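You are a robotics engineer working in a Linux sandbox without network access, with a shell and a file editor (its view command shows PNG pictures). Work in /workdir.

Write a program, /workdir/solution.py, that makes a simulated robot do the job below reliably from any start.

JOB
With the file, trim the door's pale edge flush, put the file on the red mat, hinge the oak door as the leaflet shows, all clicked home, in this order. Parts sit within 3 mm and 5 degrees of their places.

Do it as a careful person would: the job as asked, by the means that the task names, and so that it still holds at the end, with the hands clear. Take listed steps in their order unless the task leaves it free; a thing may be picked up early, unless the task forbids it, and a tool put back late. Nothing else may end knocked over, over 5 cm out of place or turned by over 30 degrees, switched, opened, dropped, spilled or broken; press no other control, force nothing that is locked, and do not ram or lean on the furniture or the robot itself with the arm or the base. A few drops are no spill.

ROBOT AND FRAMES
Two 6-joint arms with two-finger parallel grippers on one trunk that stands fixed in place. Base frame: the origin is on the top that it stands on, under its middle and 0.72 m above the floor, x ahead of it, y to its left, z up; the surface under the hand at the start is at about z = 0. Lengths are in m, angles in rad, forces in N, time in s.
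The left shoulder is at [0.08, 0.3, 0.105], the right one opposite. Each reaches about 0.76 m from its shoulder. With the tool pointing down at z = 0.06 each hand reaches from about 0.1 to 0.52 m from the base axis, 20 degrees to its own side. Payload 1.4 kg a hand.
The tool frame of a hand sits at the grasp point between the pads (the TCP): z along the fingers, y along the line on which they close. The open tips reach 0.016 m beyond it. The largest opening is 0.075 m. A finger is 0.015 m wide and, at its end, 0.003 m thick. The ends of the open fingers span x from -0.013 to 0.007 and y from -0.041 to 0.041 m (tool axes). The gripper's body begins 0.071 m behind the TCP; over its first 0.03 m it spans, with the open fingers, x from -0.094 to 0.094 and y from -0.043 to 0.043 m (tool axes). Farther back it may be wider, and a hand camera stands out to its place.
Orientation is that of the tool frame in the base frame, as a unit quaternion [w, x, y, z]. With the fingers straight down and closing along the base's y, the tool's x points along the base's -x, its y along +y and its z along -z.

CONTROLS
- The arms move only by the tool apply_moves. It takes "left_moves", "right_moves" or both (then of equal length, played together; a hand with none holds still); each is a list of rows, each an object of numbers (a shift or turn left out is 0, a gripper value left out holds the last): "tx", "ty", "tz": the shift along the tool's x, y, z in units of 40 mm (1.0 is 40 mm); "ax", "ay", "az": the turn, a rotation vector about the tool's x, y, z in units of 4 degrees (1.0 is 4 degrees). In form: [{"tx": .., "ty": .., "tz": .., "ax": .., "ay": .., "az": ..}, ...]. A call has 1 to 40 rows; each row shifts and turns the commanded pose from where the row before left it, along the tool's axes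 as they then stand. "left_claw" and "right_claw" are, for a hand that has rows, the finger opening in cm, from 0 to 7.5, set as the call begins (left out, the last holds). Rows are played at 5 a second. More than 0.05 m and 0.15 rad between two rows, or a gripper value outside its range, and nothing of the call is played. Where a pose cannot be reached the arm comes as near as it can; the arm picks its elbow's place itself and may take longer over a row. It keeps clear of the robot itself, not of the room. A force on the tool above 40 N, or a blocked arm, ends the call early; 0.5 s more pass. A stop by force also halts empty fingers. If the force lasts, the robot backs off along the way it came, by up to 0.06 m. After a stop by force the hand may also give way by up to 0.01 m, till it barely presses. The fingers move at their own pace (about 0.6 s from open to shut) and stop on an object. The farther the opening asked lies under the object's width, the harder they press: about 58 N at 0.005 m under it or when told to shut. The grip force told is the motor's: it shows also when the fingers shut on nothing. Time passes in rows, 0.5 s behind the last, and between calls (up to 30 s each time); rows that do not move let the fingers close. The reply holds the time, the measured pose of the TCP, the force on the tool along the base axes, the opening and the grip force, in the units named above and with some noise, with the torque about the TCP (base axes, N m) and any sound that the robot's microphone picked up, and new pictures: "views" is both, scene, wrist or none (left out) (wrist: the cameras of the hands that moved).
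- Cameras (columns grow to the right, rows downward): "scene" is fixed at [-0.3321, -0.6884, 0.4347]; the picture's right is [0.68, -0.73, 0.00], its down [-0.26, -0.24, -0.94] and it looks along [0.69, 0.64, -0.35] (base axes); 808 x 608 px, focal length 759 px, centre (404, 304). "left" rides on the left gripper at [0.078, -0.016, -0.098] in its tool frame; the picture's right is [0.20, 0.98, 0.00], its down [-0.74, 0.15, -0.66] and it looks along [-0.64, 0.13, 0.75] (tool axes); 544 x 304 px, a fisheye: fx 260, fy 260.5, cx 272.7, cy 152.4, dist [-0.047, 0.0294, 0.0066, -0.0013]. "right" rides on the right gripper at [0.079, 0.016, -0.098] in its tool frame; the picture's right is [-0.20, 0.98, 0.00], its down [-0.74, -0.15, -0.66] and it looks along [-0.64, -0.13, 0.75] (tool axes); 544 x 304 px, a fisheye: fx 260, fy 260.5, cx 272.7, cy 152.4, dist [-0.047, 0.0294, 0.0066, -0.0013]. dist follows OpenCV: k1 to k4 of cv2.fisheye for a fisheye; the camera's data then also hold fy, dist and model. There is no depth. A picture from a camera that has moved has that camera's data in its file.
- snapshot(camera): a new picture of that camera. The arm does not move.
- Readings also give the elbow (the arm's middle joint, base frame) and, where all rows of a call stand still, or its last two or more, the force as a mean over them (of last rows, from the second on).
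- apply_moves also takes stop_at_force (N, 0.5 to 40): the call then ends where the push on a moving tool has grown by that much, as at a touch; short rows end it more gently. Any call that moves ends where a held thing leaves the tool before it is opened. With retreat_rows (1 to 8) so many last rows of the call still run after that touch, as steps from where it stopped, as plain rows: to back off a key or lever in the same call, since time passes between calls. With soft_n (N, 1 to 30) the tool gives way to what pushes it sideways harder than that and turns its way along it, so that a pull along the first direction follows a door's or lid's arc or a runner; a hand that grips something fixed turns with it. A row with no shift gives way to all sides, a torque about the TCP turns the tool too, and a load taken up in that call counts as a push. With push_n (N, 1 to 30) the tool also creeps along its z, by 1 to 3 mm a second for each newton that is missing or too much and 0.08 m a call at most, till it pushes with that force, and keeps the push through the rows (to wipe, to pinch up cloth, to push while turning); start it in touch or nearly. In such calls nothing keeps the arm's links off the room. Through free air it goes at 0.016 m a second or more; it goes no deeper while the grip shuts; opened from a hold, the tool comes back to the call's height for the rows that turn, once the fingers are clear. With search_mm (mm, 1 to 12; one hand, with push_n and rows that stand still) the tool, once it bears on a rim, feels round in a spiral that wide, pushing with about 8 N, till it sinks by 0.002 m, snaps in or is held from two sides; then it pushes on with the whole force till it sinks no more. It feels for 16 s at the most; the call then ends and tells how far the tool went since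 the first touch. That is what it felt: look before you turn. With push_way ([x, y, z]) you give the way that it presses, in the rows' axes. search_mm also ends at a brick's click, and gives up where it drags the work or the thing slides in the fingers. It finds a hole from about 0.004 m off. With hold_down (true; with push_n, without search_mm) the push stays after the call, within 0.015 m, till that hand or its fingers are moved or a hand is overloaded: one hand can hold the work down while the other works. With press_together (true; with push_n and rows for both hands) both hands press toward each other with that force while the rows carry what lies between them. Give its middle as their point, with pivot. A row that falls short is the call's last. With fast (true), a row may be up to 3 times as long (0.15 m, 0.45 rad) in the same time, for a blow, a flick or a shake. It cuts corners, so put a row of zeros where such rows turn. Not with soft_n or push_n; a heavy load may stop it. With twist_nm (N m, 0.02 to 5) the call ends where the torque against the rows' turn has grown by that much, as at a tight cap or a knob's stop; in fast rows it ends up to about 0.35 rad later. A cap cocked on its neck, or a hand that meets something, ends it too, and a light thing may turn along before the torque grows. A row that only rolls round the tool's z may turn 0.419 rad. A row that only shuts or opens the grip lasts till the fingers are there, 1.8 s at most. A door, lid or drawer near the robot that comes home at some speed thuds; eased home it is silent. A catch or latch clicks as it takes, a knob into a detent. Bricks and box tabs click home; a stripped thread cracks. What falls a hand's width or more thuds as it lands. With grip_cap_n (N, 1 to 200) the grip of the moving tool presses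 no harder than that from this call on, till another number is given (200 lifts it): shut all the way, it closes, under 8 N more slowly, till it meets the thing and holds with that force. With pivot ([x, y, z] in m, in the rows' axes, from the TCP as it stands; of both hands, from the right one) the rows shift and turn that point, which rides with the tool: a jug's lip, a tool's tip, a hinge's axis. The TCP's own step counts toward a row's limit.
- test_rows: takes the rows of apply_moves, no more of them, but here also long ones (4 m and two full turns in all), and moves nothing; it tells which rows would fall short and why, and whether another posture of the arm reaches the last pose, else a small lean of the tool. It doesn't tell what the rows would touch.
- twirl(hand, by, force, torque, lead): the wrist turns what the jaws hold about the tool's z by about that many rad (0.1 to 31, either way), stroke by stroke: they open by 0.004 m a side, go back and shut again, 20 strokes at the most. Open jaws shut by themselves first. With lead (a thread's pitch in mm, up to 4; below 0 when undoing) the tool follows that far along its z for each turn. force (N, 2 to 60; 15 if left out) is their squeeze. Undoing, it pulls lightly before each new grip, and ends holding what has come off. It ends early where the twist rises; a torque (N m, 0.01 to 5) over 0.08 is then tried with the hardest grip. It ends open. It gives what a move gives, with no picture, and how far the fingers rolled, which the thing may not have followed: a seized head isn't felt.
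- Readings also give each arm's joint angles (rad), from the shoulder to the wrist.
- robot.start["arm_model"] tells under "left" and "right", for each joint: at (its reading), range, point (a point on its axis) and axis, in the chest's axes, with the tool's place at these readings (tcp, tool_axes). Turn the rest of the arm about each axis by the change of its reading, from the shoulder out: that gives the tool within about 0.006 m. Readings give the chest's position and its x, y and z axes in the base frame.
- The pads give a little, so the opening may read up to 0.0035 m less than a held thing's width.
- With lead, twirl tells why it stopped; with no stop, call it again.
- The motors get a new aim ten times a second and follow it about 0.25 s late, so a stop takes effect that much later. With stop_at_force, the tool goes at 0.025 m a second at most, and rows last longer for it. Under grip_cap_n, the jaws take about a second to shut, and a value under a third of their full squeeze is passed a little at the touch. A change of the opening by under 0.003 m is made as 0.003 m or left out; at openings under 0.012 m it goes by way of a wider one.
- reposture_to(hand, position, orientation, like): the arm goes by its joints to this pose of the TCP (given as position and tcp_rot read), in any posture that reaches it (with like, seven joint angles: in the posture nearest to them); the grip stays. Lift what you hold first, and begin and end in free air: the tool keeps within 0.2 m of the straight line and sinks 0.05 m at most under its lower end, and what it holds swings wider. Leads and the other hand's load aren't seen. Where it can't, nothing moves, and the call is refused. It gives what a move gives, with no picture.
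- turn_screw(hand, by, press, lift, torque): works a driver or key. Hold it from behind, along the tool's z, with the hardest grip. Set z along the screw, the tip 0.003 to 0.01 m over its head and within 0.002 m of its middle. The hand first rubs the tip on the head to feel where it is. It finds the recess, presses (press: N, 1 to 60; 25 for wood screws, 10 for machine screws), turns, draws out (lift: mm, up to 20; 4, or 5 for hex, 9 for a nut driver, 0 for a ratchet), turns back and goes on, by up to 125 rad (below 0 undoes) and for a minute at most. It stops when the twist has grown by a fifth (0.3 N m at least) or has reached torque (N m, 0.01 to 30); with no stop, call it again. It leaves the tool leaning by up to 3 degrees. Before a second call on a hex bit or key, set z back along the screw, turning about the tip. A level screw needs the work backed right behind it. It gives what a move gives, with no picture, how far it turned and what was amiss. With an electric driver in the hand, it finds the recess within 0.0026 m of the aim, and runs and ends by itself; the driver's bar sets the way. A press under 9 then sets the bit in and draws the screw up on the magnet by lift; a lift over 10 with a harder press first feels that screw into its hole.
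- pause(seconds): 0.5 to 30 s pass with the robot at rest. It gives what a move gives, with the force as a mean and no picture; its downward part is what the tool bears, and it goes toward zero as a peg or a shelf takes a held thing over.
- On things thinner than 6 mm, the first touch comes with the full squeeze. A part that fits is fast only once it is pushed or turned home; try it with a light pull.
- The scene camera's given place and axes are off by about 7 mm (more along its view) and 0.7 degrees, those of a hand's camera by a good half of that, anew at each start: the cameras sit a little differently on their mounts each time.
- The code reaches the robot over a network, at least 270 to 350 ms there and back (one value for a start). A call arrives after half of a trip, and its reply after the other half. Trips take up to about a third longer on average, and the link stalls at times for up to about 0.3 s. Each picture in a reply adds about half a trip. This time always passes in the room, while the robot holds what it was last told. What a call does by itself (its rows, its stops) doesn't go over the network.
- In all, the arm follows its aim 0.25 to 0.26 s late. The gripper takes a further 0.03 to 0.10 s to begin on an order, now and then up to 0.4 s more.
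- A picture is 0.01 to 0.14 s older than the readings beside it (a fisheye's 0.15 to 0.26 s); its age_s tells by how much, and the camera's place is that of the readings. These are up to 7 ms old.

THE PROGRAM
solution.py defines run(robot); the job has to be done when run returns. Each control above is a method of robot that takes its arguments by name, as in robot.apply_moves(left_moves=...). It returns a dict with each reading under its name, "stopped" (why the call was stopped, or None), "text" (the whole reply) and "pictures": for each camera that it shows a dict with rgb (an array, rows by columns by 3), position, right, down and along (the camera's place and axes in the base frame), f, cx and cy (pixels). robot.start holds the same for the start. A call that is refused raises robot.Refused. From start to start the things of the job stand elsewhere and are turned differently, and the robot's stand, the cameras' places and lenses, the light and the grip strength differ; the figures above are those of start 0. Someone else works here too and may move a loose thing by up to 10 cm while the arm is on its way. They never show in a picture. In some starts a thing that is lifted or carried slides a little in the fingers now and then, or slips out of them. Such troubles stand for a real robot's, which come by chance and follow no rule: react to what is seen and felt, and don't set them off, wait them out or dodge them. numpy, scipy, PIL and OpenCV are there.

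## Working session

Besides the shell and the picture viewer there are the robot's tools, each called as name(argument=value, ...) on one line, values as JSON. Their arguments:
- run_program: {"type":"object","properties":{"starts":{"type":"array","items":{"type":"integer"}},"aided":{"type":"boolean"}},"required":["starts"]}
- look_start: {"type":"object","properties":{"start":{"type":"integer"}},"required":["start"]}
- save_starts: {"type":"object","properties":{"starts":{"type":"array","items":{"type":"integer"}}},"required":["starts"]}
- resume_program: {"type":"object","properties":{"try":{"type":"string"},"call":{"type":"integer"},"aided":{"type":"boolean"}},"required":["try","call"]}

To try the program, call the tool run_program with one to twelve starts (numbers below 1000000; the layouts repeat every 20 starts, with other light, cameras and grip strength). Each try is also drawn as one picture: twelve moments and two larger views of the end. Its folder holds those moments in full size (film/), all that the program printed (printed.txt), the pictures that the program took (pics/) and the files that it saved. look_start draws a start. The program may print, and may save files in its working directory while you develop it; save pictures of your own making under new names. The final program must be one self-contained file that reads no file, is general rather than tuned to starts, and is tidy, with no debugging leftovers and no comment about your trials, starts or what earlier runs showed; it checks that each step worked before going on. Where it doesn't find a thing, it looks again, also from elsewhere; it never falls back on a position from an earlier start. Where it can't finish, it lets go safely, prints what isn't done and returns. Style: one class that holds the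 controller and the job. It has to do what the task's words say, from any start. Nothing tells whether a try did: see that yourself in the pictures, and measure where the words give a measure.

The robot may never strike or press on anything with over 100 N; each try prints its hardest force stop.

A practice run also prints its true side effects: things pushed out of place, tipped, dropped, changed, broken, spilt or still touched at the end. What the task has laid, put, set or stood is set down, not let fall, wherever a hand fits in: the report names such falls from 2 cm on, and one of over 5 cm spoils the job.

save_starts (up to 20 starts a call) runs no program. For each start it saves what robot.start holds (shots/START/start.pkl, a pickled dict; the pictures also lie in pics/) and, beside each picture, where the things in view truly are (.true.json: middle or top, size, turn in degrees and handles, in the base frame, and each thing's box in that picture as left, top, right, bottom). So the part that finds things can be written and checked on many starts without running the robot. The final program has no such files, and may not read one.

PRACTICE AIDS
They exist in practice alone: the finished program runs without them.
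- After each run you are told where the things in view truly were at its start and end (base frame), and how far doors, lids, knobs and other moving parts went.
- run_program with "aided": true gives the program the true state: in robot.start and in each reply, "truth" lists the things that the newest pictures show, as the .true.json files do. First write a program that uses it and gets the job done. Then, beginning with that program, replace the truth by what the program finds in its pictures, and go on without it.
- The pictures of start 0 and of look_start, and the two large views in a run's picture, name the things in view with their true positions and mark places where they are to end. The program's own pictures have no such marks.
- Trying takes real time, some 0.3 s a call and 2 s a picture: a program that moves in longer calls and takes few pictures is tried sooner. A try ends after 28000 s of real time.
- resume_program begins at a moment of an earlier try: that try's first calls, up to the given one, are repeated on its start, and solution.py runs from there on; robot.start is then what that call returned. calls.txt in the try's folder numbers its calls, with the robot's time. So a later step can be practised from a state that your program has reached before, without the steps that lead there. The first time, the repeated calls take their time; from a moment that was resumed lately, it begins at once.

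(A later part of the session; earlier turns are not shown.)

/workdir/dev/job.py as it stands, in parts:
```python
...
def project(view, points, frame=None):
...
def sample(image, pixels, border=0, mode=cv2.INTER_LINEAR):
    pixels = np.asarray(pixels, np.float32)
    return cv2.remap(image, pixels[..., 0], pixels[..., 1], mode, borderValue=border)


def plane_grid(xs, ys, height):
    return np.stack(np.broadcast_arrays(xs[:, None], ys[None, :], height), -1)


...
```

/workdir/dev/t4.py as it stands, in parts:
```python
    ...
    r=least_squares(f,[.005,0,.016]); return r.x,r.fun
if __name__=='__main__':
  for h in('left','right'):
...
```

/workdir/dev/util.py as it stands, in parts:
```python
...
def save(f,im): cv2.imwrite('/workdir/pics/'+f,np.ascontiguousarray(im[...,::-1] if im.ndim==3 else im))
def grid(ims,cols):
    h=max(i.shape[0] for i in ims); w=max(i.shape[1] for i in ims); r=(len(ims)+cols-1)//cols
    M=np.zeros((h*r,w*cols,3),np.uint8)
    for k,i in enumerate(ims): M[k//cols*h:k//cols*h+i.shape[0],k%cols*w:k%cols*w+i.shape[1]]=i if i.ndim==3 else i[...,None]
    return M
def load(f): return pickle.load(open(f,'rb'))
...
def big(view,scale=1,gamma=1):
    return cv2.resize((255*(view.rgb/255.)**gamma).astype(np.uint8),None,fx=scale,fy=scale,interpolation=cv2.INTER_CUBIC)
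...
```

```bash
cd /workdir/dev; cat > t7.py <<'EOF'
from util import *
def ortho(v,x0,x1,y0,y1,z,res,gamma=.8):
    P=plane_grid(np.arange(x1,x0,-res),np.arange(y1,y0,-res),z); im=(255*(sample(v.rgb,project(v,P),0,cv2.INTER_CUBIC)/255.)**gamma).astype(np.uint8)
    return im
def ticks(im,x1,y1,res,x0=0,y0=0,step=.01):
    for k in range(-40,40):
        r=int(round((x1-x0-k*step)/res)); c=int(round((y1-y0-k*step)/res))
        if 0<=r<im.shape[0]: im[r,:8]=(0,255,0); cv2.putText(im,str(round(k*step*1000)),(9,r+3),0,.3,(0,255,0))
        if 0<=c<im.shape[1]: im[:8,c]=(0,255,0); cv2.putText(im,str(round(k*step*1000)),(c-6,17),0,.3,(0,255,0))
    return im
if __name__=='__main__':
    ims=[]
    for n,z in ((9,.04),(10,.04),(13,.04),(9,.0195),(10,.0195),(13,.0195)):
        v=load(f'../runs/007_start26/v{n:03d}.pkl'); ims.append(ticks(ortho(v,-.145,-.04,.197,.273,z,.00025),-.04,.273,.00025,-.12,.235))
    A=grid(ims,6)
    ims=[]
    for n in (12,15,16):
        v=load(f'../runs/007_start26/v{n:03d}.pkl'); ims.append(big(v,3,.8)[3*30:3*190,3*170:3*372][::-1,::-1])
    B=grid(ims,3); save('a.png',np.vstack([A[:,:1818],B]))
EOF
python3 t7.py
```

```text
(no output)
```

View /workdir/pics/a.png

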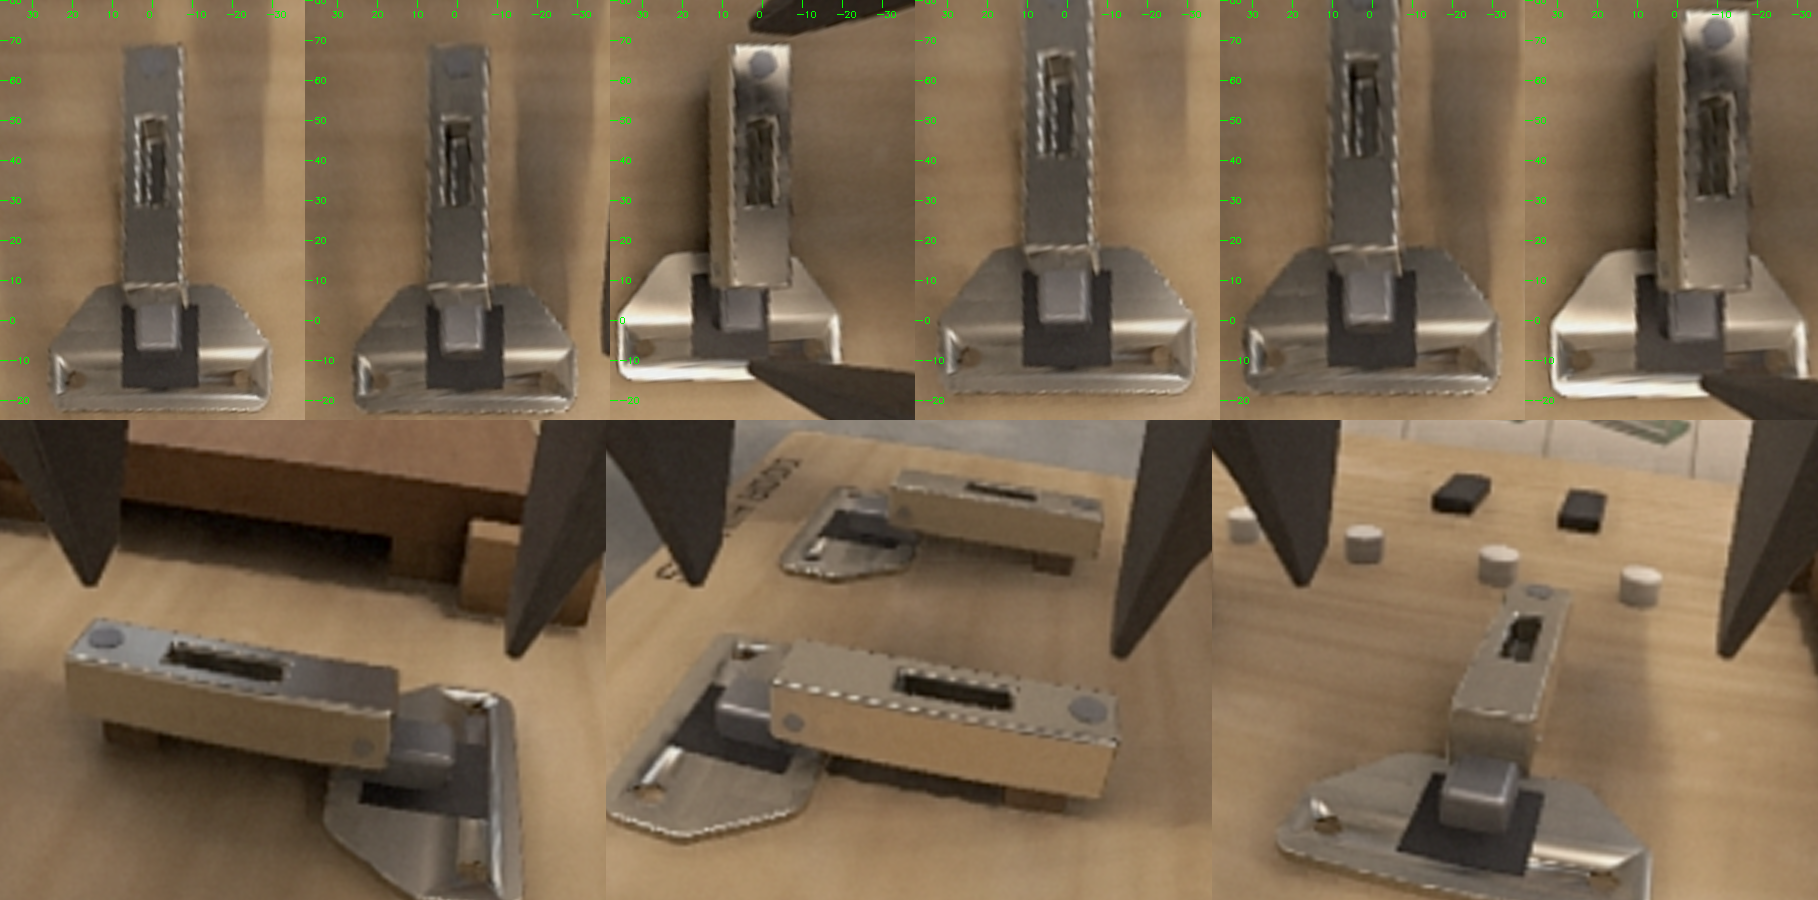

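```bash
cd /workdir; ls -la dev; cat solution.py
```

```text
total 75496
drwxr-xr-x 3 agent agent     4096 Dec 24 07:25 .
drwxr-xr-x 7 agent agent     4096 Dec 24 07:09 ..
drwxr-xr-x 2 agent agent     4096 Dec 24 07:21 __pycache__
-rw-r--r-- 1 agent agent     2706 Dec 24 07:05 cam.py
-rw-r--r-- 1 agent agent     1407 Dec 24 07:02 ctl.py
-rw-r--r-- 1 agent agent     2225 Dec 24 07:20 exp.py
-rw-r--r-- 1 agent agent 77207023 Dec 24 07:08 fits.pkl
-rw-r--r-- 1 agent agent    26944 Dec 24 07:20 job.py
-rw-r--r-- 1 agent agent     1764 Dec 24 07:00 kin.py
-rw-r--r-- 1 agent agent      710 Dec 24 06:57 mont.py
-rw-r--r-- 1 agent agent     2177 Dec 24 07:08 t1.py
-rw-r--r-- 1 agent agent     2290 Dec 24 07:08 t2.py
-rw-r--r-- 1 agent agent      627 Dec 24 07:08 t3.py
-rw-r--r-- 1 agent agent     1885 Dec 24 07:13 t4.py
-rw-r--r-- 1 agent agent      843 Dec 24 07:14 t5.py
-rw-r--r-- 1 agent agent     1149 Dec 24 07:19 t6.py
-rw-r--r-- 1 agent agent     1085 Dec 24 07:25 t7.py
-rw-r--r-- 1 agent agent     4005 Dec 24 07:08 trk0.py
-rw-r--r-- 1 agent agent     1649 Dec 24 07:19 util.py
import sys; sys.path.insert(0,'/workdir/dev')
from exp import *
def run(robot):
    j=Exp(robot); print(j.get_bearings(),(j.board[:3,3]-j.origin)*1e3); j.checkpoint('cal')
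    h='left'
    if j.num==26:
        for yaw,pitch,dx,dy in ((0,0,0,0),(0,-15,-.03,0),(-45,20,0,0),(-90,25,0,0),(-90,-10,0,0),(60,20,0,0),(90,25,0,0),(0,30,-.02,0)):
            j.shot(h,tool_pose((-.09+dx,.235,.068),yaw,pitch),'hinge')
        for yaw,pitch in ((0,0),(-60,30),(0,35)): j.shot(h,tool_pose((.06,.26,.055),yaw,pitch),'cover')
        T=tool_pose((-.06,.08,.1),-30,10); j.shot(h,T)
        for d in ((0,0,0),(2,0,0),(0,0,0),(0,2,0),(0,0,0),(0,0,-2),(0,0,0),(1,-1,0)):
            T2=shifted(T,np.array(d)*1e-3)
            for k in range(4): j.move(h,T2); j.tell(h,str(d),T2)
    else:
        j.shot(h,tool_pose((-.05,.05,.13),0,10),'pose')
        for opening,yaw in ((.075,0),(.02,-90),(.075,-90)):
            j.shot(h,tool_pose((-.07,.1,.14),yaw,0),'pose',claw=opening); T=j.tool(h); print(T.round(4).tolist())
            v=j.shot('right',tool_pose((-.07,-.08,.13),90,45),'other'); pickle.dump(T,open(f'T{j.nv}.pkl','wb'))
        j.park(h)
        for p,yaw,pitch in (((-.16,-.05,.075),30,30),((-.16,-.1,.075),0,25),((-.13,-.39,.06),30,0),((-.1,-.37,.06),-50,20),((.1,-.25,.06),-50,20)): j.shot('right',tool_pose(p,yaw,pitch),'edge/file')
```

```bash
cd /workdir; cat dev/job.py
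```

```text
"""Files the oak door's edge band flush, puts the file back and fits hinges, pins and covers.

All places are in the board's frame: its origin lies on the table under the board's middle,
x points away from the robot and y to its left.
"""
from types import SimpleNamespace as Record

import cv2
import numpy as np
from scipy.spatial.transform import Rotation

HANDS = ("left", "right")
EX, EY, EZ = np.eye(3)

# The job board and what is fixed on it (m).
BOARD_HALF, BOARD_TOP = (0.175, 0.43), 0.018
MAT_Y, MAT_HALF, MAT_TOP = -0.305, (0.17, 0.118), 0.0205
DOOR_X, DOOR_HALF, DOOR_TOP = -0.05, (0.1, 0.15), 0.05
CUP_X, CUP_Y, CUP_RADIUS = 0.0275, 0.085, 0.0176
HOLE_X, HOLE_Y, HOLE_RADIUS = 0.018, 0.024, 0.00255

# The gripper in the tool frame: sections (z, x from, x to, thickness) of a finger, and the
# corner of the fingertips that the hand's camera sees.
FINGER = ((0.016, -0.003, 0.006, 0.003), (-0.005, -0.02, 0.006, 0.008), (-0.043, -0.054, 0.006, 0.027),
          (-0.072, -0.085, 0.006, 0.016))
TIP = np.array([0.006, 0.0, 0.016])
LINK_MASSES = (1.47, 0.98, 0.47, 0.4, 0.6)


def turn(vector):
    """Rotation matrix of a rotation vector."""
    return cv2.Rodrigues(np.asarray(vector, float))[0]


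def turn_vector(matrix):
    return Rotation.from_matrix(matrix).as_rotvec()


def unit(vector):
    vector = np.asarray(vector, float)
    return vector / (np.linalg.norm(vector, axis=-1, keepdims=True) + 1e-12)


def pose(position=(0, 0, 0), rotation=np.eye(3)):
    matrix = np.eye(4)
    matrix[:3, :3], matrix[:3, 3] = rotation, position
    return matrix


def inverse(frame):
    return pose(-frame[:3, :3].T @ frame[:3, 3], frame[:3, :3].T)


def apply(frame, points):
    return np.asarray(points, float) @ frame[:3, :3].T + frame[:3, 3]


def nudged(frame, twist):
    """The frame shifted by twist[:3] and turned about its own origin by twist[3:]."""
    return pose(frame[:3, 3] + twist[:3], turn(twist[3:]) @ frame[:3, :3])


def shifted(frame, shift):
    return pose(frame[:3, 3] + shift, frame[:3, :3])


def twist_between(first, second):
    return np.r_[second[:3, 3] - first[:3, 3], turn_vector(second[:3, :3] @ first[:3, :3].T)]


def squared_up(axes):
    left, _, right = np.linalg.svd(np.asarray(axes, float))
    return left @ right


def tool_pose(position, yaw=0.0, pitch=0.0):
    """Fingers down, the camera looking along yaw, then leant forward by pitch (degrees)."""
    rotation = turn(EZ * np.radians(yaw)) @ turn(-EY * np.radians(pitch)) @ np.diag([-1.0, 1.0, -1.0])
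    return pose(position, rotation)


def make_view(picture, frame=None):
    if frame is None:
        frame = pose(picture["position"], squared_up(np.array([picture[k] for k in ("right", "down", "along")]).T))
    return Record(rgb=picture["rgb"], frame=frame, dist=picture.get("dist"),
                  focal=np.array([picture["f"], picture.get("fy", picture["f"])]),
                  centre=np.array([picture["cx"], picture["cy"]]))


def lens_factor(dist, angle):
    square = angle * angle
    return 1 + square * (dist[0] + square * (dist[1] + square * (dist[2] + square * dist[3])))


def project(view, points, frame=None):
    frame = view.frame if frame is None else frame
    local = (np.asarray(points, float) - frame[:3, 3]) @ frame[:3, :3]
    if view.dist is None:
        return local[..., :2] / np.maximum(local[..., 2:], 1e-3) * view.focal + view.centre
    radius = np.hypot(local[..., 0], local[..., 1]) + 1e-12
    angle = np.minimum(np.arctan2(radius, local[..., 2]), 1.5)
    return local[..., :2] * (angle * lens_factor(view.dist, angle) / radius)[..., None] * view.focal + view.centre


def sample(image, pixels, border=0, mode=cv2.INTER_LINEAR):
    pixels = np.asarray(pixels, np.float32)
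    return cv2.remap(image, pixels[..., 0], pixels[..., 1], mode, borderValue=border)


def plane_grid(xs, ys, height):
    return np.stack(np.broadcast_arrays(xs[:, None], ys[None, :], height), -1)


def redness(rgb):
    """1 on the red mat, 0 on wood and everything else."""
    rgb = rgb.astype(np.float32) + 4
    ratio = (rgb[..., 0] - 2 * rgb[..., 1] + rgb[..., 2]) / rgb.sum(-1)
    return np.clip((ratio - 0.12) / 0.14, 0, 1)


def line(first, second, step):
    """Points and tangents along a straight edge."""
    first, second = np.array(first, float), np.array(second, float)
    count = max(1, int(np.linalg.norm(second - first) / step))
    share = (np.arange(count) + 0.5) / count
    return first + share[:, None] * (second - first), np.tile(unit(second - first), (count, 1))


def ring(middle, radius, count):
    """Points and tangents round a level circle."""
    angle = np.arange(count) * 2 * np.pi / count
    return (np.asarray(middle) + radius * np.c_[np.cos(angle), np.sin(angle), 0 * angle],
            np.c_[-np.sin(angle), np.cos(angle), 0 * angle])


def behind_box(eye, points, low, high):
    with np.errstate(all="ignore"):
        first, second = (np.array(low) - eye) / (points - eye), (np.array(high) - eye) / (points - eye)
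    enter, leave = np.minimum(first, second).max(1), np.maximum(first, second).min(1)
    return (enter < leave) & (enter < 0.985) & (leave > 0)


def board_edges(eye):
    """The edges of door, board and mat that show from eye: points, tangents and which are the door's."""
    near, far, side = DOOR_X - DOOR_HALF[0], DOOR_X + DOOR_HALF[0], DOOR_HALF[1]
    door = [line((far, -side, DOOR_TOP), (far, side, DOOR_TOP), 0.004)]
    for sign in (1, -1):
        door.append(line((near, sign * side, DOOR_TOP), (far, sign * side, DOOR_TOP), 0.004))
        door.append(ring((CUP_X, sign * CUP_Y, DOOR_TOP), CUP_RADIUS, 24))
        door += [ring((HOLE_X, sign * CUP_Y + y, DOOR_TOP), HOLE_RADIUS, 8) for y in (HOLE_Y, -HOLE_Y)]
    x, y = BOARD_HALF
    low = [line((x, -0.18, BOARD_TOP), (x, y, BOARD_TOP), 0.006)]
    if eye[1] < y:
        low.append(line((-x, y, BOARD_TOP), (x, y, BOARD_TOP), 0.006))
    if eye[0] > -x:
        low.append(line((-x, -0.18, BOARD_TOP), (-x, y, BOARD_TOP), 0.006))
    corners = [(a * MAT_HALF[0], MAT_Y + b * MAT_HALF[1], MAT_TOP) for a, b in ((1, 1), (1, -1), (-1, -1), (-1, 1))]
    low += [line(corners[i - 1], corners[i], 0.006) for i in range(4)]
    points, tangents = (np.vstack(part) for part in zip(*door, *low))
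    of_door = points[:, 2] == DOOR_TOP
    shown = of_door | ~behind_box(eye, points, (near - 0.015, -side - 0.015, 0), (far + 0.015, side + 0.015, 0.056))
    return points[shown], tangents[shown], of_door[shown]


def edge_profiles(view, frame, points, tangents, reach):
    """Colour change across each edge point, in half pixels out to reach; zero where the view is blocked."""
    pixels = project(view, points, frame)
    along = unit(project(view, points + tangents * 1e-4, frame) - pixels)
    normals = np.c_[-along[:, 1], along[:, 0]]
    steps = np.arange(-reach - 0.5, reach + 0.75, 0.5)
    spots = pixels[:, None] + steps[None, :, None] * normals[:, None]
    colours = sum(sample(view.smooth, spots + k * along[:, None]) for k in (-1, 0, 1)) / 3
    change = np.linalg.norm(colours[:, 2:] - colours[:, :-2], axis=2)
    change[sample(view.blocked, spots, 1, cv2.INTER_NEAREST)[:, 1:-1] > 0] = 0
    return pixels, normals, steps[1:-1], change


def strongest_edges(steps, change, spread):
    """Offset of the likeliest edge in each profile, and whether there is one."""
    rows = np.arange(len(change))
    best = (change * np.exp(-0.5 * (steps / np.reshape(spread, (-1, 1))) ** 2)).argmax(1)
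    for _ in range(2):
        best = np.clip(best, 1, len(steps) - 2)
        best += np.stack([change[rows, best + k] for k in (-1, 0, 1)], 1).argmax(1) - 1
    best = np.clip(best, 1, len(steps) - 2)
    before, peak, after = (change[rows, best + k] for k in (-1, 0, 1))
    offset = steps[best] + 0.25 * np.clip((before - after) / np.minimum(before - 2 * peak + after, -1e-9), -2, 2)
    return offset, (peak > 2.5) & (before > 0) & (after > 0) & (peak >= before) & (peak >= after)


def camera_slopes(view, frame, points, normals):
    """How far each edge point moves across its edge for a twist of the camera."""
    pixels = project(view, points, frame)
    shift = np.stack([((pixels - project(view, points + 1e-6 * axis, frame)) * normals).sum(1) / 1e-6
                      for axis in np.eye(3)], 1)
    return np.hstack([shift, np.cross(points - frame[:3, 3], shift)])


class DoorJob:
    """The controller of both arms and the job that they do."""

    def __init__(self, robot):
        self.robot = robot
        self.reading = robot.start
        self.random = np.random.default_rng(0)
        self.board = np.eye(4)
        self.arms = {hand: self.make_arm(hand) for hand in HANDS}

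    # ------------------------------------------------------------------ the arms

    def make_arm(self, hand):
        """An arm's nominal chain, with the errors that pictures will tell.

        They are: the shift of its base (3), joint offsets (6), joint sag (4), the camera's turn (3).
        """
        start = self.robot.start
        model, used = start["arm_model"][hand], [0, 1, 3, 4, 5, 6]
        chest = pose(start["chest position"], squared_up(np.array(start["chest axes"]).T))
        spread = np.r_[0.02, 0.02, 0.002, [0.03, 0.02, 0.05, 0.03, 0.03, 0.02], [0.003, 0.01, 0.01, 0.02], [0.007] * 3]
        return Record(used=used, at=np.array(model["at"])[used], limits=np.array(model["range"])[used],
                      points=apply(chest, np.array(model["point"])[used]),
                      axes=unit(np.array(model["axis"])[used]) @ chest[:3, :3].T,
                      tool=chest @ pose(model["tcp"], squared_up(np.array(model["tool_axes"]).T)),
                      mount=inverse(self.read_pose(hand)) @ make_view(start["pictures"][hand]).frame,
                      errors=np.zeros(16), doubt=np.diag(spread ** 2), local=np.eye(4), tips=[], sighted=False)

    def read_pose(self, hand):
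        w, x, y, z = self.reading[hand + "_tcp_rot"]
        return pose(self.reading[hand + "_position"], Rotation.from_quat([x, y, z, w]).as_matrix())

    def read_joints(self, hand):
        """The joint angles, sharpened by the tool's pose, which is told more finely."""
        arm = self.arms[hand]
        joints = np.array(self.reading[hand + "_joint angles"])[arm.used]
        tool, points, axes = self.chain(arm, joints)
        slopes = np.vstack([np.cross(axes, tool[:3, 3] - points).T / 1e-4, axes.T / 1e-3, np.eye(6) / 1e-3])
        miss = twist_between(tool, self.read_pose(hand)) / np.repeat([1e-4, 1e-3], 3)
        return joints + np.linalg.lstsq(slopes, np.r_[miss, np.zeros(6)], rcond=None)[0]

    def opening(self, hand):
        return self.reading[hand + "_grip_width"]

    @staticmethod
    def chain(arm, joints):
        """The tool's pose and the joints' points and axes in the base frame."""
        rotation, shift, points, axes = np.eye(3), np.zeros(3), np.empty((6, 3)), np.empty((6, 3))
        for i in range(6):
            points[i], axes[i] = rotation @ arm.points[i] + shift, rotation @ arm.axes[i]
            rotation = rotation @ turn(arm.axes[i] * (joints[i] - arm.at[i]))
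            shift = points[i] - rotation @ arm.points[i]
        return pose(shift, rotation) @ arm.tool, points, axes

    def loads(self, arm, joints):
        """Gravity's torque on each joint."""
        tool, points, axes = self.chain(arm, joints)
        middles = np.vstack([(points[1:4] + points[2:5]) / 2, points[4], points[5] + 0.02 * tool[:3, 2]])
        moments = np.cumsum((middles * np.c_[list(LINK_MASSES)])[::-1], 0)[::-1]
        levers = moments - np.cumsum(LINK_MASSES[::-1])[::-1, None] * points[1:]
        return np.r_[0, -9.81 * (axes[1:, 0] * levers[:, 1] - axes[1:, 1] * levers[:, 0])]

    def true_chain(self, hand, joints):
        """Like chain, but with the arm's errors, in the board's frame."""
        arm = self.arms[hand]
        bent = joints + arm.errors[3:9] + np.r_[0, arm.errors[9:13], 0] * self.loads(arm, joints)
        tool, points, axes = self.chain(arm, bent)
        frame = shifted(inverse(self.board), arm.errors[:3])
        return frame @ tool, apply(frame, points), axes @ frame[:3, :3].T

    def tool(self, hand):
        """Where the tool truly is: the arm's model, and what the last picture added to it."""
        return self.true_chain(hand, self.read_joints(hand))[0] @ self.arms[hand].local

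    def mount(self, hand):
        arm = self.arms[hand]
        return pose(TIP, turn(arm.errors[13:])) @ pose(-TIP) @ arm.mount

    def solve(self, hand, target, joints=None):
        """The joint readings that bring the tool to target, or None."""
        arm = self.arms[hand]
        target = target @ inverse(arm.local)
        if joints is None:
            in_base = self.board @ target
            way = in_base[:2, 3] - arm.points[0, :2]
            bearing = np.arctan2(way[1], way[0])
            yaw = np.arctan2(-in_base[0, 1], in_base[1, 1])
            roll = (bearing - yaw + np.pi) % (2 * np.pi) - np.pi
            joints = np.array([bearing * arm.axes[0, 2], 0.3, 1.6, 1.1, 1.57, -roll * arm.axes[5, 2]])
            joints = np.clip(joints, *arm.limits.T)
        weights = np.repeat([1, 0.2], 3)
        for _ in range(25):
            tool, points, axes = self.true_chain(hand, joints)
            miss = twist_between(tool, target) * weights
            if np.linalg.norm(miss) < 5e-5:
                return joints
            slopes = np.vstack([np.cross(axes, tool[:3, 3] - points).T, axes.T]) * weights[:, None]
            step = np.linalg.solve(slopes.T @ slopes + 2e-5 * np.eye(6), slopes.T @ miss)
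            joints = np.clip(joints + step * min(1, 0.5 / np.abs(step).max()), *arm.limits.T)
        return None

    def slack(self, hand, joints):
        """The angle left to the nearest joint limit, or to a stretched elbow."""
        limits = self.arms[hand].limits
        return min(np.minimum(joints - limits[:, 0], limits[:, 1] - joints).min(), joints[2] - 0.3)

    # ------------------------------------------------------------------ moves

    def rows_along(self, hand, path, step):
        """Rows that take the tool from where it is through the joint readings of path."""
        rows, here = [], self.read_pose(hand)
        for joints in path:
            there = self.chain(self.arms[hand], joints)[0]
            twist = twist_between(here, there)
            count = int(np.ceil(max(np.linalg.norm(twist[:3]) / step, np.linalg.norm(twist[3:]) / 0.14, 1e-6)))
            for i in range(count):
                axes = nudged(here, twist * i / count)[:3, :3].T
                values = np.r_[axes @ twist[:3] / 0.04, np.degrees(axes @ twist[3:]) / 4] / count
                rows.append(dict(zip(("tx", "ty", "tz", "ax", "ay", "az"), values.tolist())))
            here = there
        return rows

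    def play(self, hand, rows, claw=None, picture=False, **options):
        """Plays rows, in as many calls as they need; tells whether all of them ran."""
        if claw is not None:
            options[hand + "_claw"] = float(np.clip(claw * 100, 0, 7.5))
        for first in range(0, len(rows), 40):
            views = "wrist" if picture and first + 40 >= len(rows) else "none"
            self.reading = self.robot.apply_moves(**{hand + "_moves": rows[first:first + 40]}, views=views, **options)
            if self.reading["stopped"] or "out of reach" in self.reading["text"]:
                return False
        return True

    def move(self, hand, *targets, step=0.03, rest=0, **options):
        """Straight moves from target to target."""
        path = [self.read_joints(hand)]
        for target in targets:
            path.append(self.solve(hand, target, path[-1]))
            if path[-1] is None:
                return False
        return self.play(hand, self.rows_along(hand, path[1:], step) + [{}] * rest, **options)

    def swing(self, hand, *stations, rest=0, **options):
        """A move by the joints, through the joint readings of stations."""
        path, here = [], self.read_joints(hand)
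        for there in stations:
            count = int(np.ceil(max(np.abs(there - here).max() / 0.09, 1)))
            path += list(np.linspace(here, there, count + 1)[1:])
            here = there
        return self.play(hand, self.rows_along(hand, path, 0.045) + [{}] * rest, **options)

    def settle(self, hand, target, within=0.0005, tries=5):
        """Works the tool to target against the joints' friction; tells by how much it misses."""
        for attempt in range(tries + 1):
            miss = twist_between(self.tool(hand), target)
            off = max(np.linalg.norm(miss[:3]), 0.04 * np.linalg.norm(miss[3:]))
            if off < within or attempt == tries or not self.move(hand, target):
                return off

    # ------------------------------------------------------------------ seeing where the hands are

    def find_board(self, views):
        """Lays the mat's outline over the red that the views show; tells whether it fits."""
        step, best = 0.004, (0, None)
        xs, ys = np.arange(0.0, 0.64, step), np.arange(-0.7, 0.25, step)
        size = np.round(np.array(MAT_HALF) * 2 / step).astype(int)
        outline = np.pad(np.ones(size, np.float32), 8, constant_values=-3)
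        for yaw in np.radians(np.arange(-20, 21, 2)):
            grid = plane_grid(xs, ys, MAT_TOP) @ turn(EZ * yaw).T
            red = np.max([sample(redness(view.rgb), project(view, grid)) for view in views], 0)
            scores = cv2.GaussianBlur(cv2.matchTemplate(red, outline, cv2.TM_CCORR), (0, 0), 2)
            if scores.max() > best[0]:
                row, column = np.unravel_index(scores.argmax(), scores.shape) + (np.array(outline.shape) - 1) / 2
                middle = np.array([xs[0] + row * step, ys[0] + column * step - MAT_Y, 0])
                best = (scores.max(), pose(turn(EZ * yaw) @ middle, turn(EZ * yaw)))
        if best[0] < 0.15 * size.prod():
            return False
        self.board = best[1]
        return True

    def gripper_mask(self, view, tool, opening):
        """Where the picture shows the gripper itself or lies outside the lens."""
        rows, columns = np.indices(view.rgb.shape[:2])
        mask = (np.hypot(columns - view.centre[0], rows - view.centre[1]) > 268).astype(np.uint8)
        mask[:2] = mask[-2:] = 1
        hulls = [[(x, y, -0.072) for x in (-0.09, 0.008) for y in np.linspace(-0.05, 0.05, 7)]]
        for sign in (1, -1):
            sections = [[(x, sign * (opening / 2 + y), z) for x in (back, front) for y in (0, thick)]
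                        for z, back, front, thick in FINGER]
            hulls += [first + second for first, second in zip(sections, sections[1:])]
        for hull in hulls:
            self.fill_hull(mask, view, apply(tool, hull))
        return mask

    @staticmethod
    def fill_hull(mask, view, points):
        outline = cv2.convexHull(np.round(project(view, points) * 16).astype(np.int32))
        cv2.fillConvexPoly(mask, outline, 1, shift=4)

    @staticmethod
    def find_tip(view, guess):
        """The pixel at the very end of a dark finger, if it stands out from what is behind it."""
        corner, zoom = np.round(guess).astype(int) - 24, 4
        patch = view.rgb[corner[1]:corner[1] + 48, corner[0]:corner[0] + 48].astype(np.float32)
        patch = cv2.resize(patch, None, fx=zoom, fy=zoom, interpolation=cv2.INTER_CUBIC)
        root = patch[-12:].reshape(-1, 3)
        finger = np.median(root[root[:, 0] <= np.percentile(root[:, 0], 20)], 0)
        behind = np.median(patch[:30].reshape(-1, 3), 0) - finger
        if np.linalg.norm(behind) < 40:
            return None
        dark = ((patch - finger) @ behind / (behind @ behind) < 0.5).astype(np.uint8)
        _, labels, stats, _ = cv2.connectedComponentsWithStats(dark)
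        if len(stats) < 2:
            return None
        rows, columns = np.nonzero(labels == 1 + stats[1:, cv2.CC_STAT_AREA].argmax())
        end = rows < rows.min() + 5
        if rows.min() < 8 or np.ptp(columns[end]) > 36:
            return None
        return (np.array([columns[end].mean(), rows.min()]) + 0.5) / zoom - 0.5 + corner

    def calibrate_mount(self, hand, picture):
        """Places the camera on the hand by where it sees the open fingertips."""
        arm = self.arms[hand]
        view = make_view(picture, arm.mount)
        tips = TIP + np.outer((1, -1), EY) * (self.opening(hand) / 2 + 0.0015)
        found = [self.find_tip(view, pixel) for pixel in project(view, tips)]
        if any(pixel is None for pixel in found):
            return
        frame = arm.mount
        for _ in range(4):
            miss = (project(view, tips, frame) - found).ravel()
            slopes = np.stack([(project(view, tips, shifted(frame, 1e-6 * axis)) - found).ravel() - miss
                               for axis in np.eye(3)], 1) / 1e-6
            frame = shifted(frame, -np.linalg.lstsq(slopes, miss, rcond=None)[0])
        if np.abs(miss).max() < 1.5 and np.linalg.norm(frame[:3, 3] - arm.mount[:3, 3]) < 0.02:
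            arm.tips.append(frame[:3, 3])
            arm.mount = pose(np.median(arm.tips, 0), frame[:3, :3])

    def fit_board(self, view, doubt, twist, reaches):
        """Moves the camera until the board's edges lie on those of the picture.

        Returns the camera's twist, its remaining doubt and the share of edge points that agree.
        """
        stiffness = np.linalg.inv(doubt)
        for reach in reaches:
            frame = nudged(view.frame, twist)
            points, tangents, of_door = board_edges(frame[:3, 3])
            pixels, normals, steps, change = edge_profiles(view, frame, points, tangents, reach + 1)
            offsets, found = strongest_edges(steps, change, reach)
            in_sight = change[:, len(steps) // 2] > 0
            slopes, begun = camera_slopes(view, frame, points, normals), twist
            for _ in range(5):
                miss = slopes @ (twist - begun) - offsets
                weights = (found & in_sight) * np.where(of_door, 4.0, 2.0) / (1 + (5 * miss / reach) ** 2) ** 2
                normal = slopes.T @ (slopes * weights[:, None]) + stiffness
                twist = twist - np.linalg.solve(normal, slopes.T @ (weights * miss) + stiffness @ twist)
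        agree = (found & in_sight & (np.abs(miss) < 0.7)).sum() / max(in_sight.sum(), 20)
        return twist, np.linalg.inv(normal), agree

    def rough_twists(self, view, doubt):
        """A few camera twists that lay the board's edges near strong edges of the picture."""
        points, tangents, _ = board_edges(view.frame[:3, 3])
        _, normals, steps, change = edge_profiles(view, view.frame, points, tangents, 60)
        slopes, root = camera_slopes(view, view.frame, points, normals), np.linalg.cholesky(doubt)
        strength = (change ** 2 / (change ** 2 + 8 ** 2)).astype(np.float32)
        draws = self.random.normal(size=(3000, 6))
        for blur, scatter in ((10, 0.3), (6, 0.15), (4, 0.07), (2, 0.03)):
            blurred = cv2.GaussianBlur(strength, (6 * blur + 1, 1), blur)
            columns = np.clip((draws @ root.T @ slopes.T - steps[0]) * 2, 0, len(steps) - 1).astype(int)
            scores = blurred[np.arange(len(points)), columns].sum(1) - 0.3 * (draws ** 2).sum(1)
            best = draws[np.argsort(-scores)[:40]]
            draws = np.repeat(best, 40, 0) + scatter * self.random.normal(size=(1600, 6))
        return best[::10] @ root.T

    def look(self, hand):
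        """A picture from the hand, with the camera placed by the board's edges; the arm learns from it."""
        picture = (self.reading.get("pictures") or {}).get(hand)
        if picture is None:
            picture = self.robot.snapshot(camera=hand)["pictures"][hand]
        self.reading = dict(self.reading, pictures=None)
        arm, joints = self.arms[hand], self.read_joints(hand)
        if len(arm.tips) < 5 and self.opening(hand) > 0.07:
            self.calibrate_mount(hand, picture)
        tool, points, axes = self.true_chain(hand, joints)
        view = make_view(picture, tool @ self.mount(hand))
        view.hand, view.smooth = hand, cv2.GaussianBlur(view.rgb.astype(np.float32), (0, 0), 0.7)
        view.gripper = self.gripper_mask(view, tool, self.opening(hand))
        view.blocked = cv2.dilate(self.hidden(view, tool), np.ones((9, 9), np.uint8))

        eye = view.frame[:3, 3]
        by_joint = np.vstack([np.cross(axes, eye - points).T, axes.T])
        by_mount = np.vstack([np.cross(tool[:3, :3].T, eye - apply(tool, TIP)).T, tool[:3, :3]])
        slopes = np.hstack([np.eye(6)[:, :3], by_joint, (by_joint * self.loads(arm, joints))[:, 1:5], by_mount])
        doubt = slopes @ arm.doubt @ slopes.T + by_joint @ by_joint.T * 0.002 ** 2 + np.diag([4e-4] * 3 + [1e-3] * 3) ** 2
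        if np.trace(doubt[:3, :3]) > 0.004 ** 2:
            fits = [self.fit_board(view, doubt, twist, (9, 6, 4, 3, 2.5)) for twist in self.rough_twists(view, doubt)]
            twist, left, view.agree = max(fits, key=lambda fit: fit[2])
        else:
            twist, left, view.agree = self.fit_board(view, doubt, np.zeros(6), (7, 4, 3, 2.5))
        view.twist, view.doubt = twist, doubt
        if view.agree > (0.35 if arm.sighted else 0.6):
            gain = arm.doubt @ slopes.T @ np.linalg.inv(doubt)
            arm.errors = arm.errors + gain @ twist
            arm.doubt = arm.doubt - gain @ (doubt - left) @ gain.T
            arm.sighted, view.frame, view.doubt = True, nudged(view.frame, twist), left
        view.tool = view.frame @ inverse(self.mount(hand))
        arm.local = inverse(self.true_chain(hand, joints)[0]) @ view.tool
        return view

    def hidden(self, view, tool):
        return view.gripper.copy()

    def get_bearings(self):
        """Finds the board, and lets each arm learn its errors from a few looks at it."""
        start = self.robot.start
        views = [make_view(start["pictures"][camera]) for camera in ("scene", "right")]
        self.move("right", tool_pose((0.3, -0.3, 0.22), 0, 15), rest=2, picture=True)
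        views.append(make_view(self.reading["pictures"]["right"]))
        if not self.find_board(views):
            return False
        for hand, side in (("right", -1), ("left", 1)):
            for x, y, z, yaw, pitch in ((-0.05, 0.13, 0.2, -15, 15), (-0.1, 0.13, 0.13, -70, 10), (-0.03, 0.12, 0.12, 20, 20),
                                        (-0.08, 0.25, 0.13, 0, 0)):
                joints = self.solve(hand, tool_pose((x, side * y, z), side * yaw, pitch))
                if joints is not None:
                    self.swing(hand, joints, rest=2, picture=True)
                    self.look(hand)
            self.park(hand)
        return all(arm.sighted for arm in self.arms.values())

    def park(self, hand):
        side = 1 if hand == "left" else -1
        self.swing(hand, self.solve(hand, inverse(self.board) @ tool_pose((0.26, side * 0.42, 0.18), side * 20, 5)))
```

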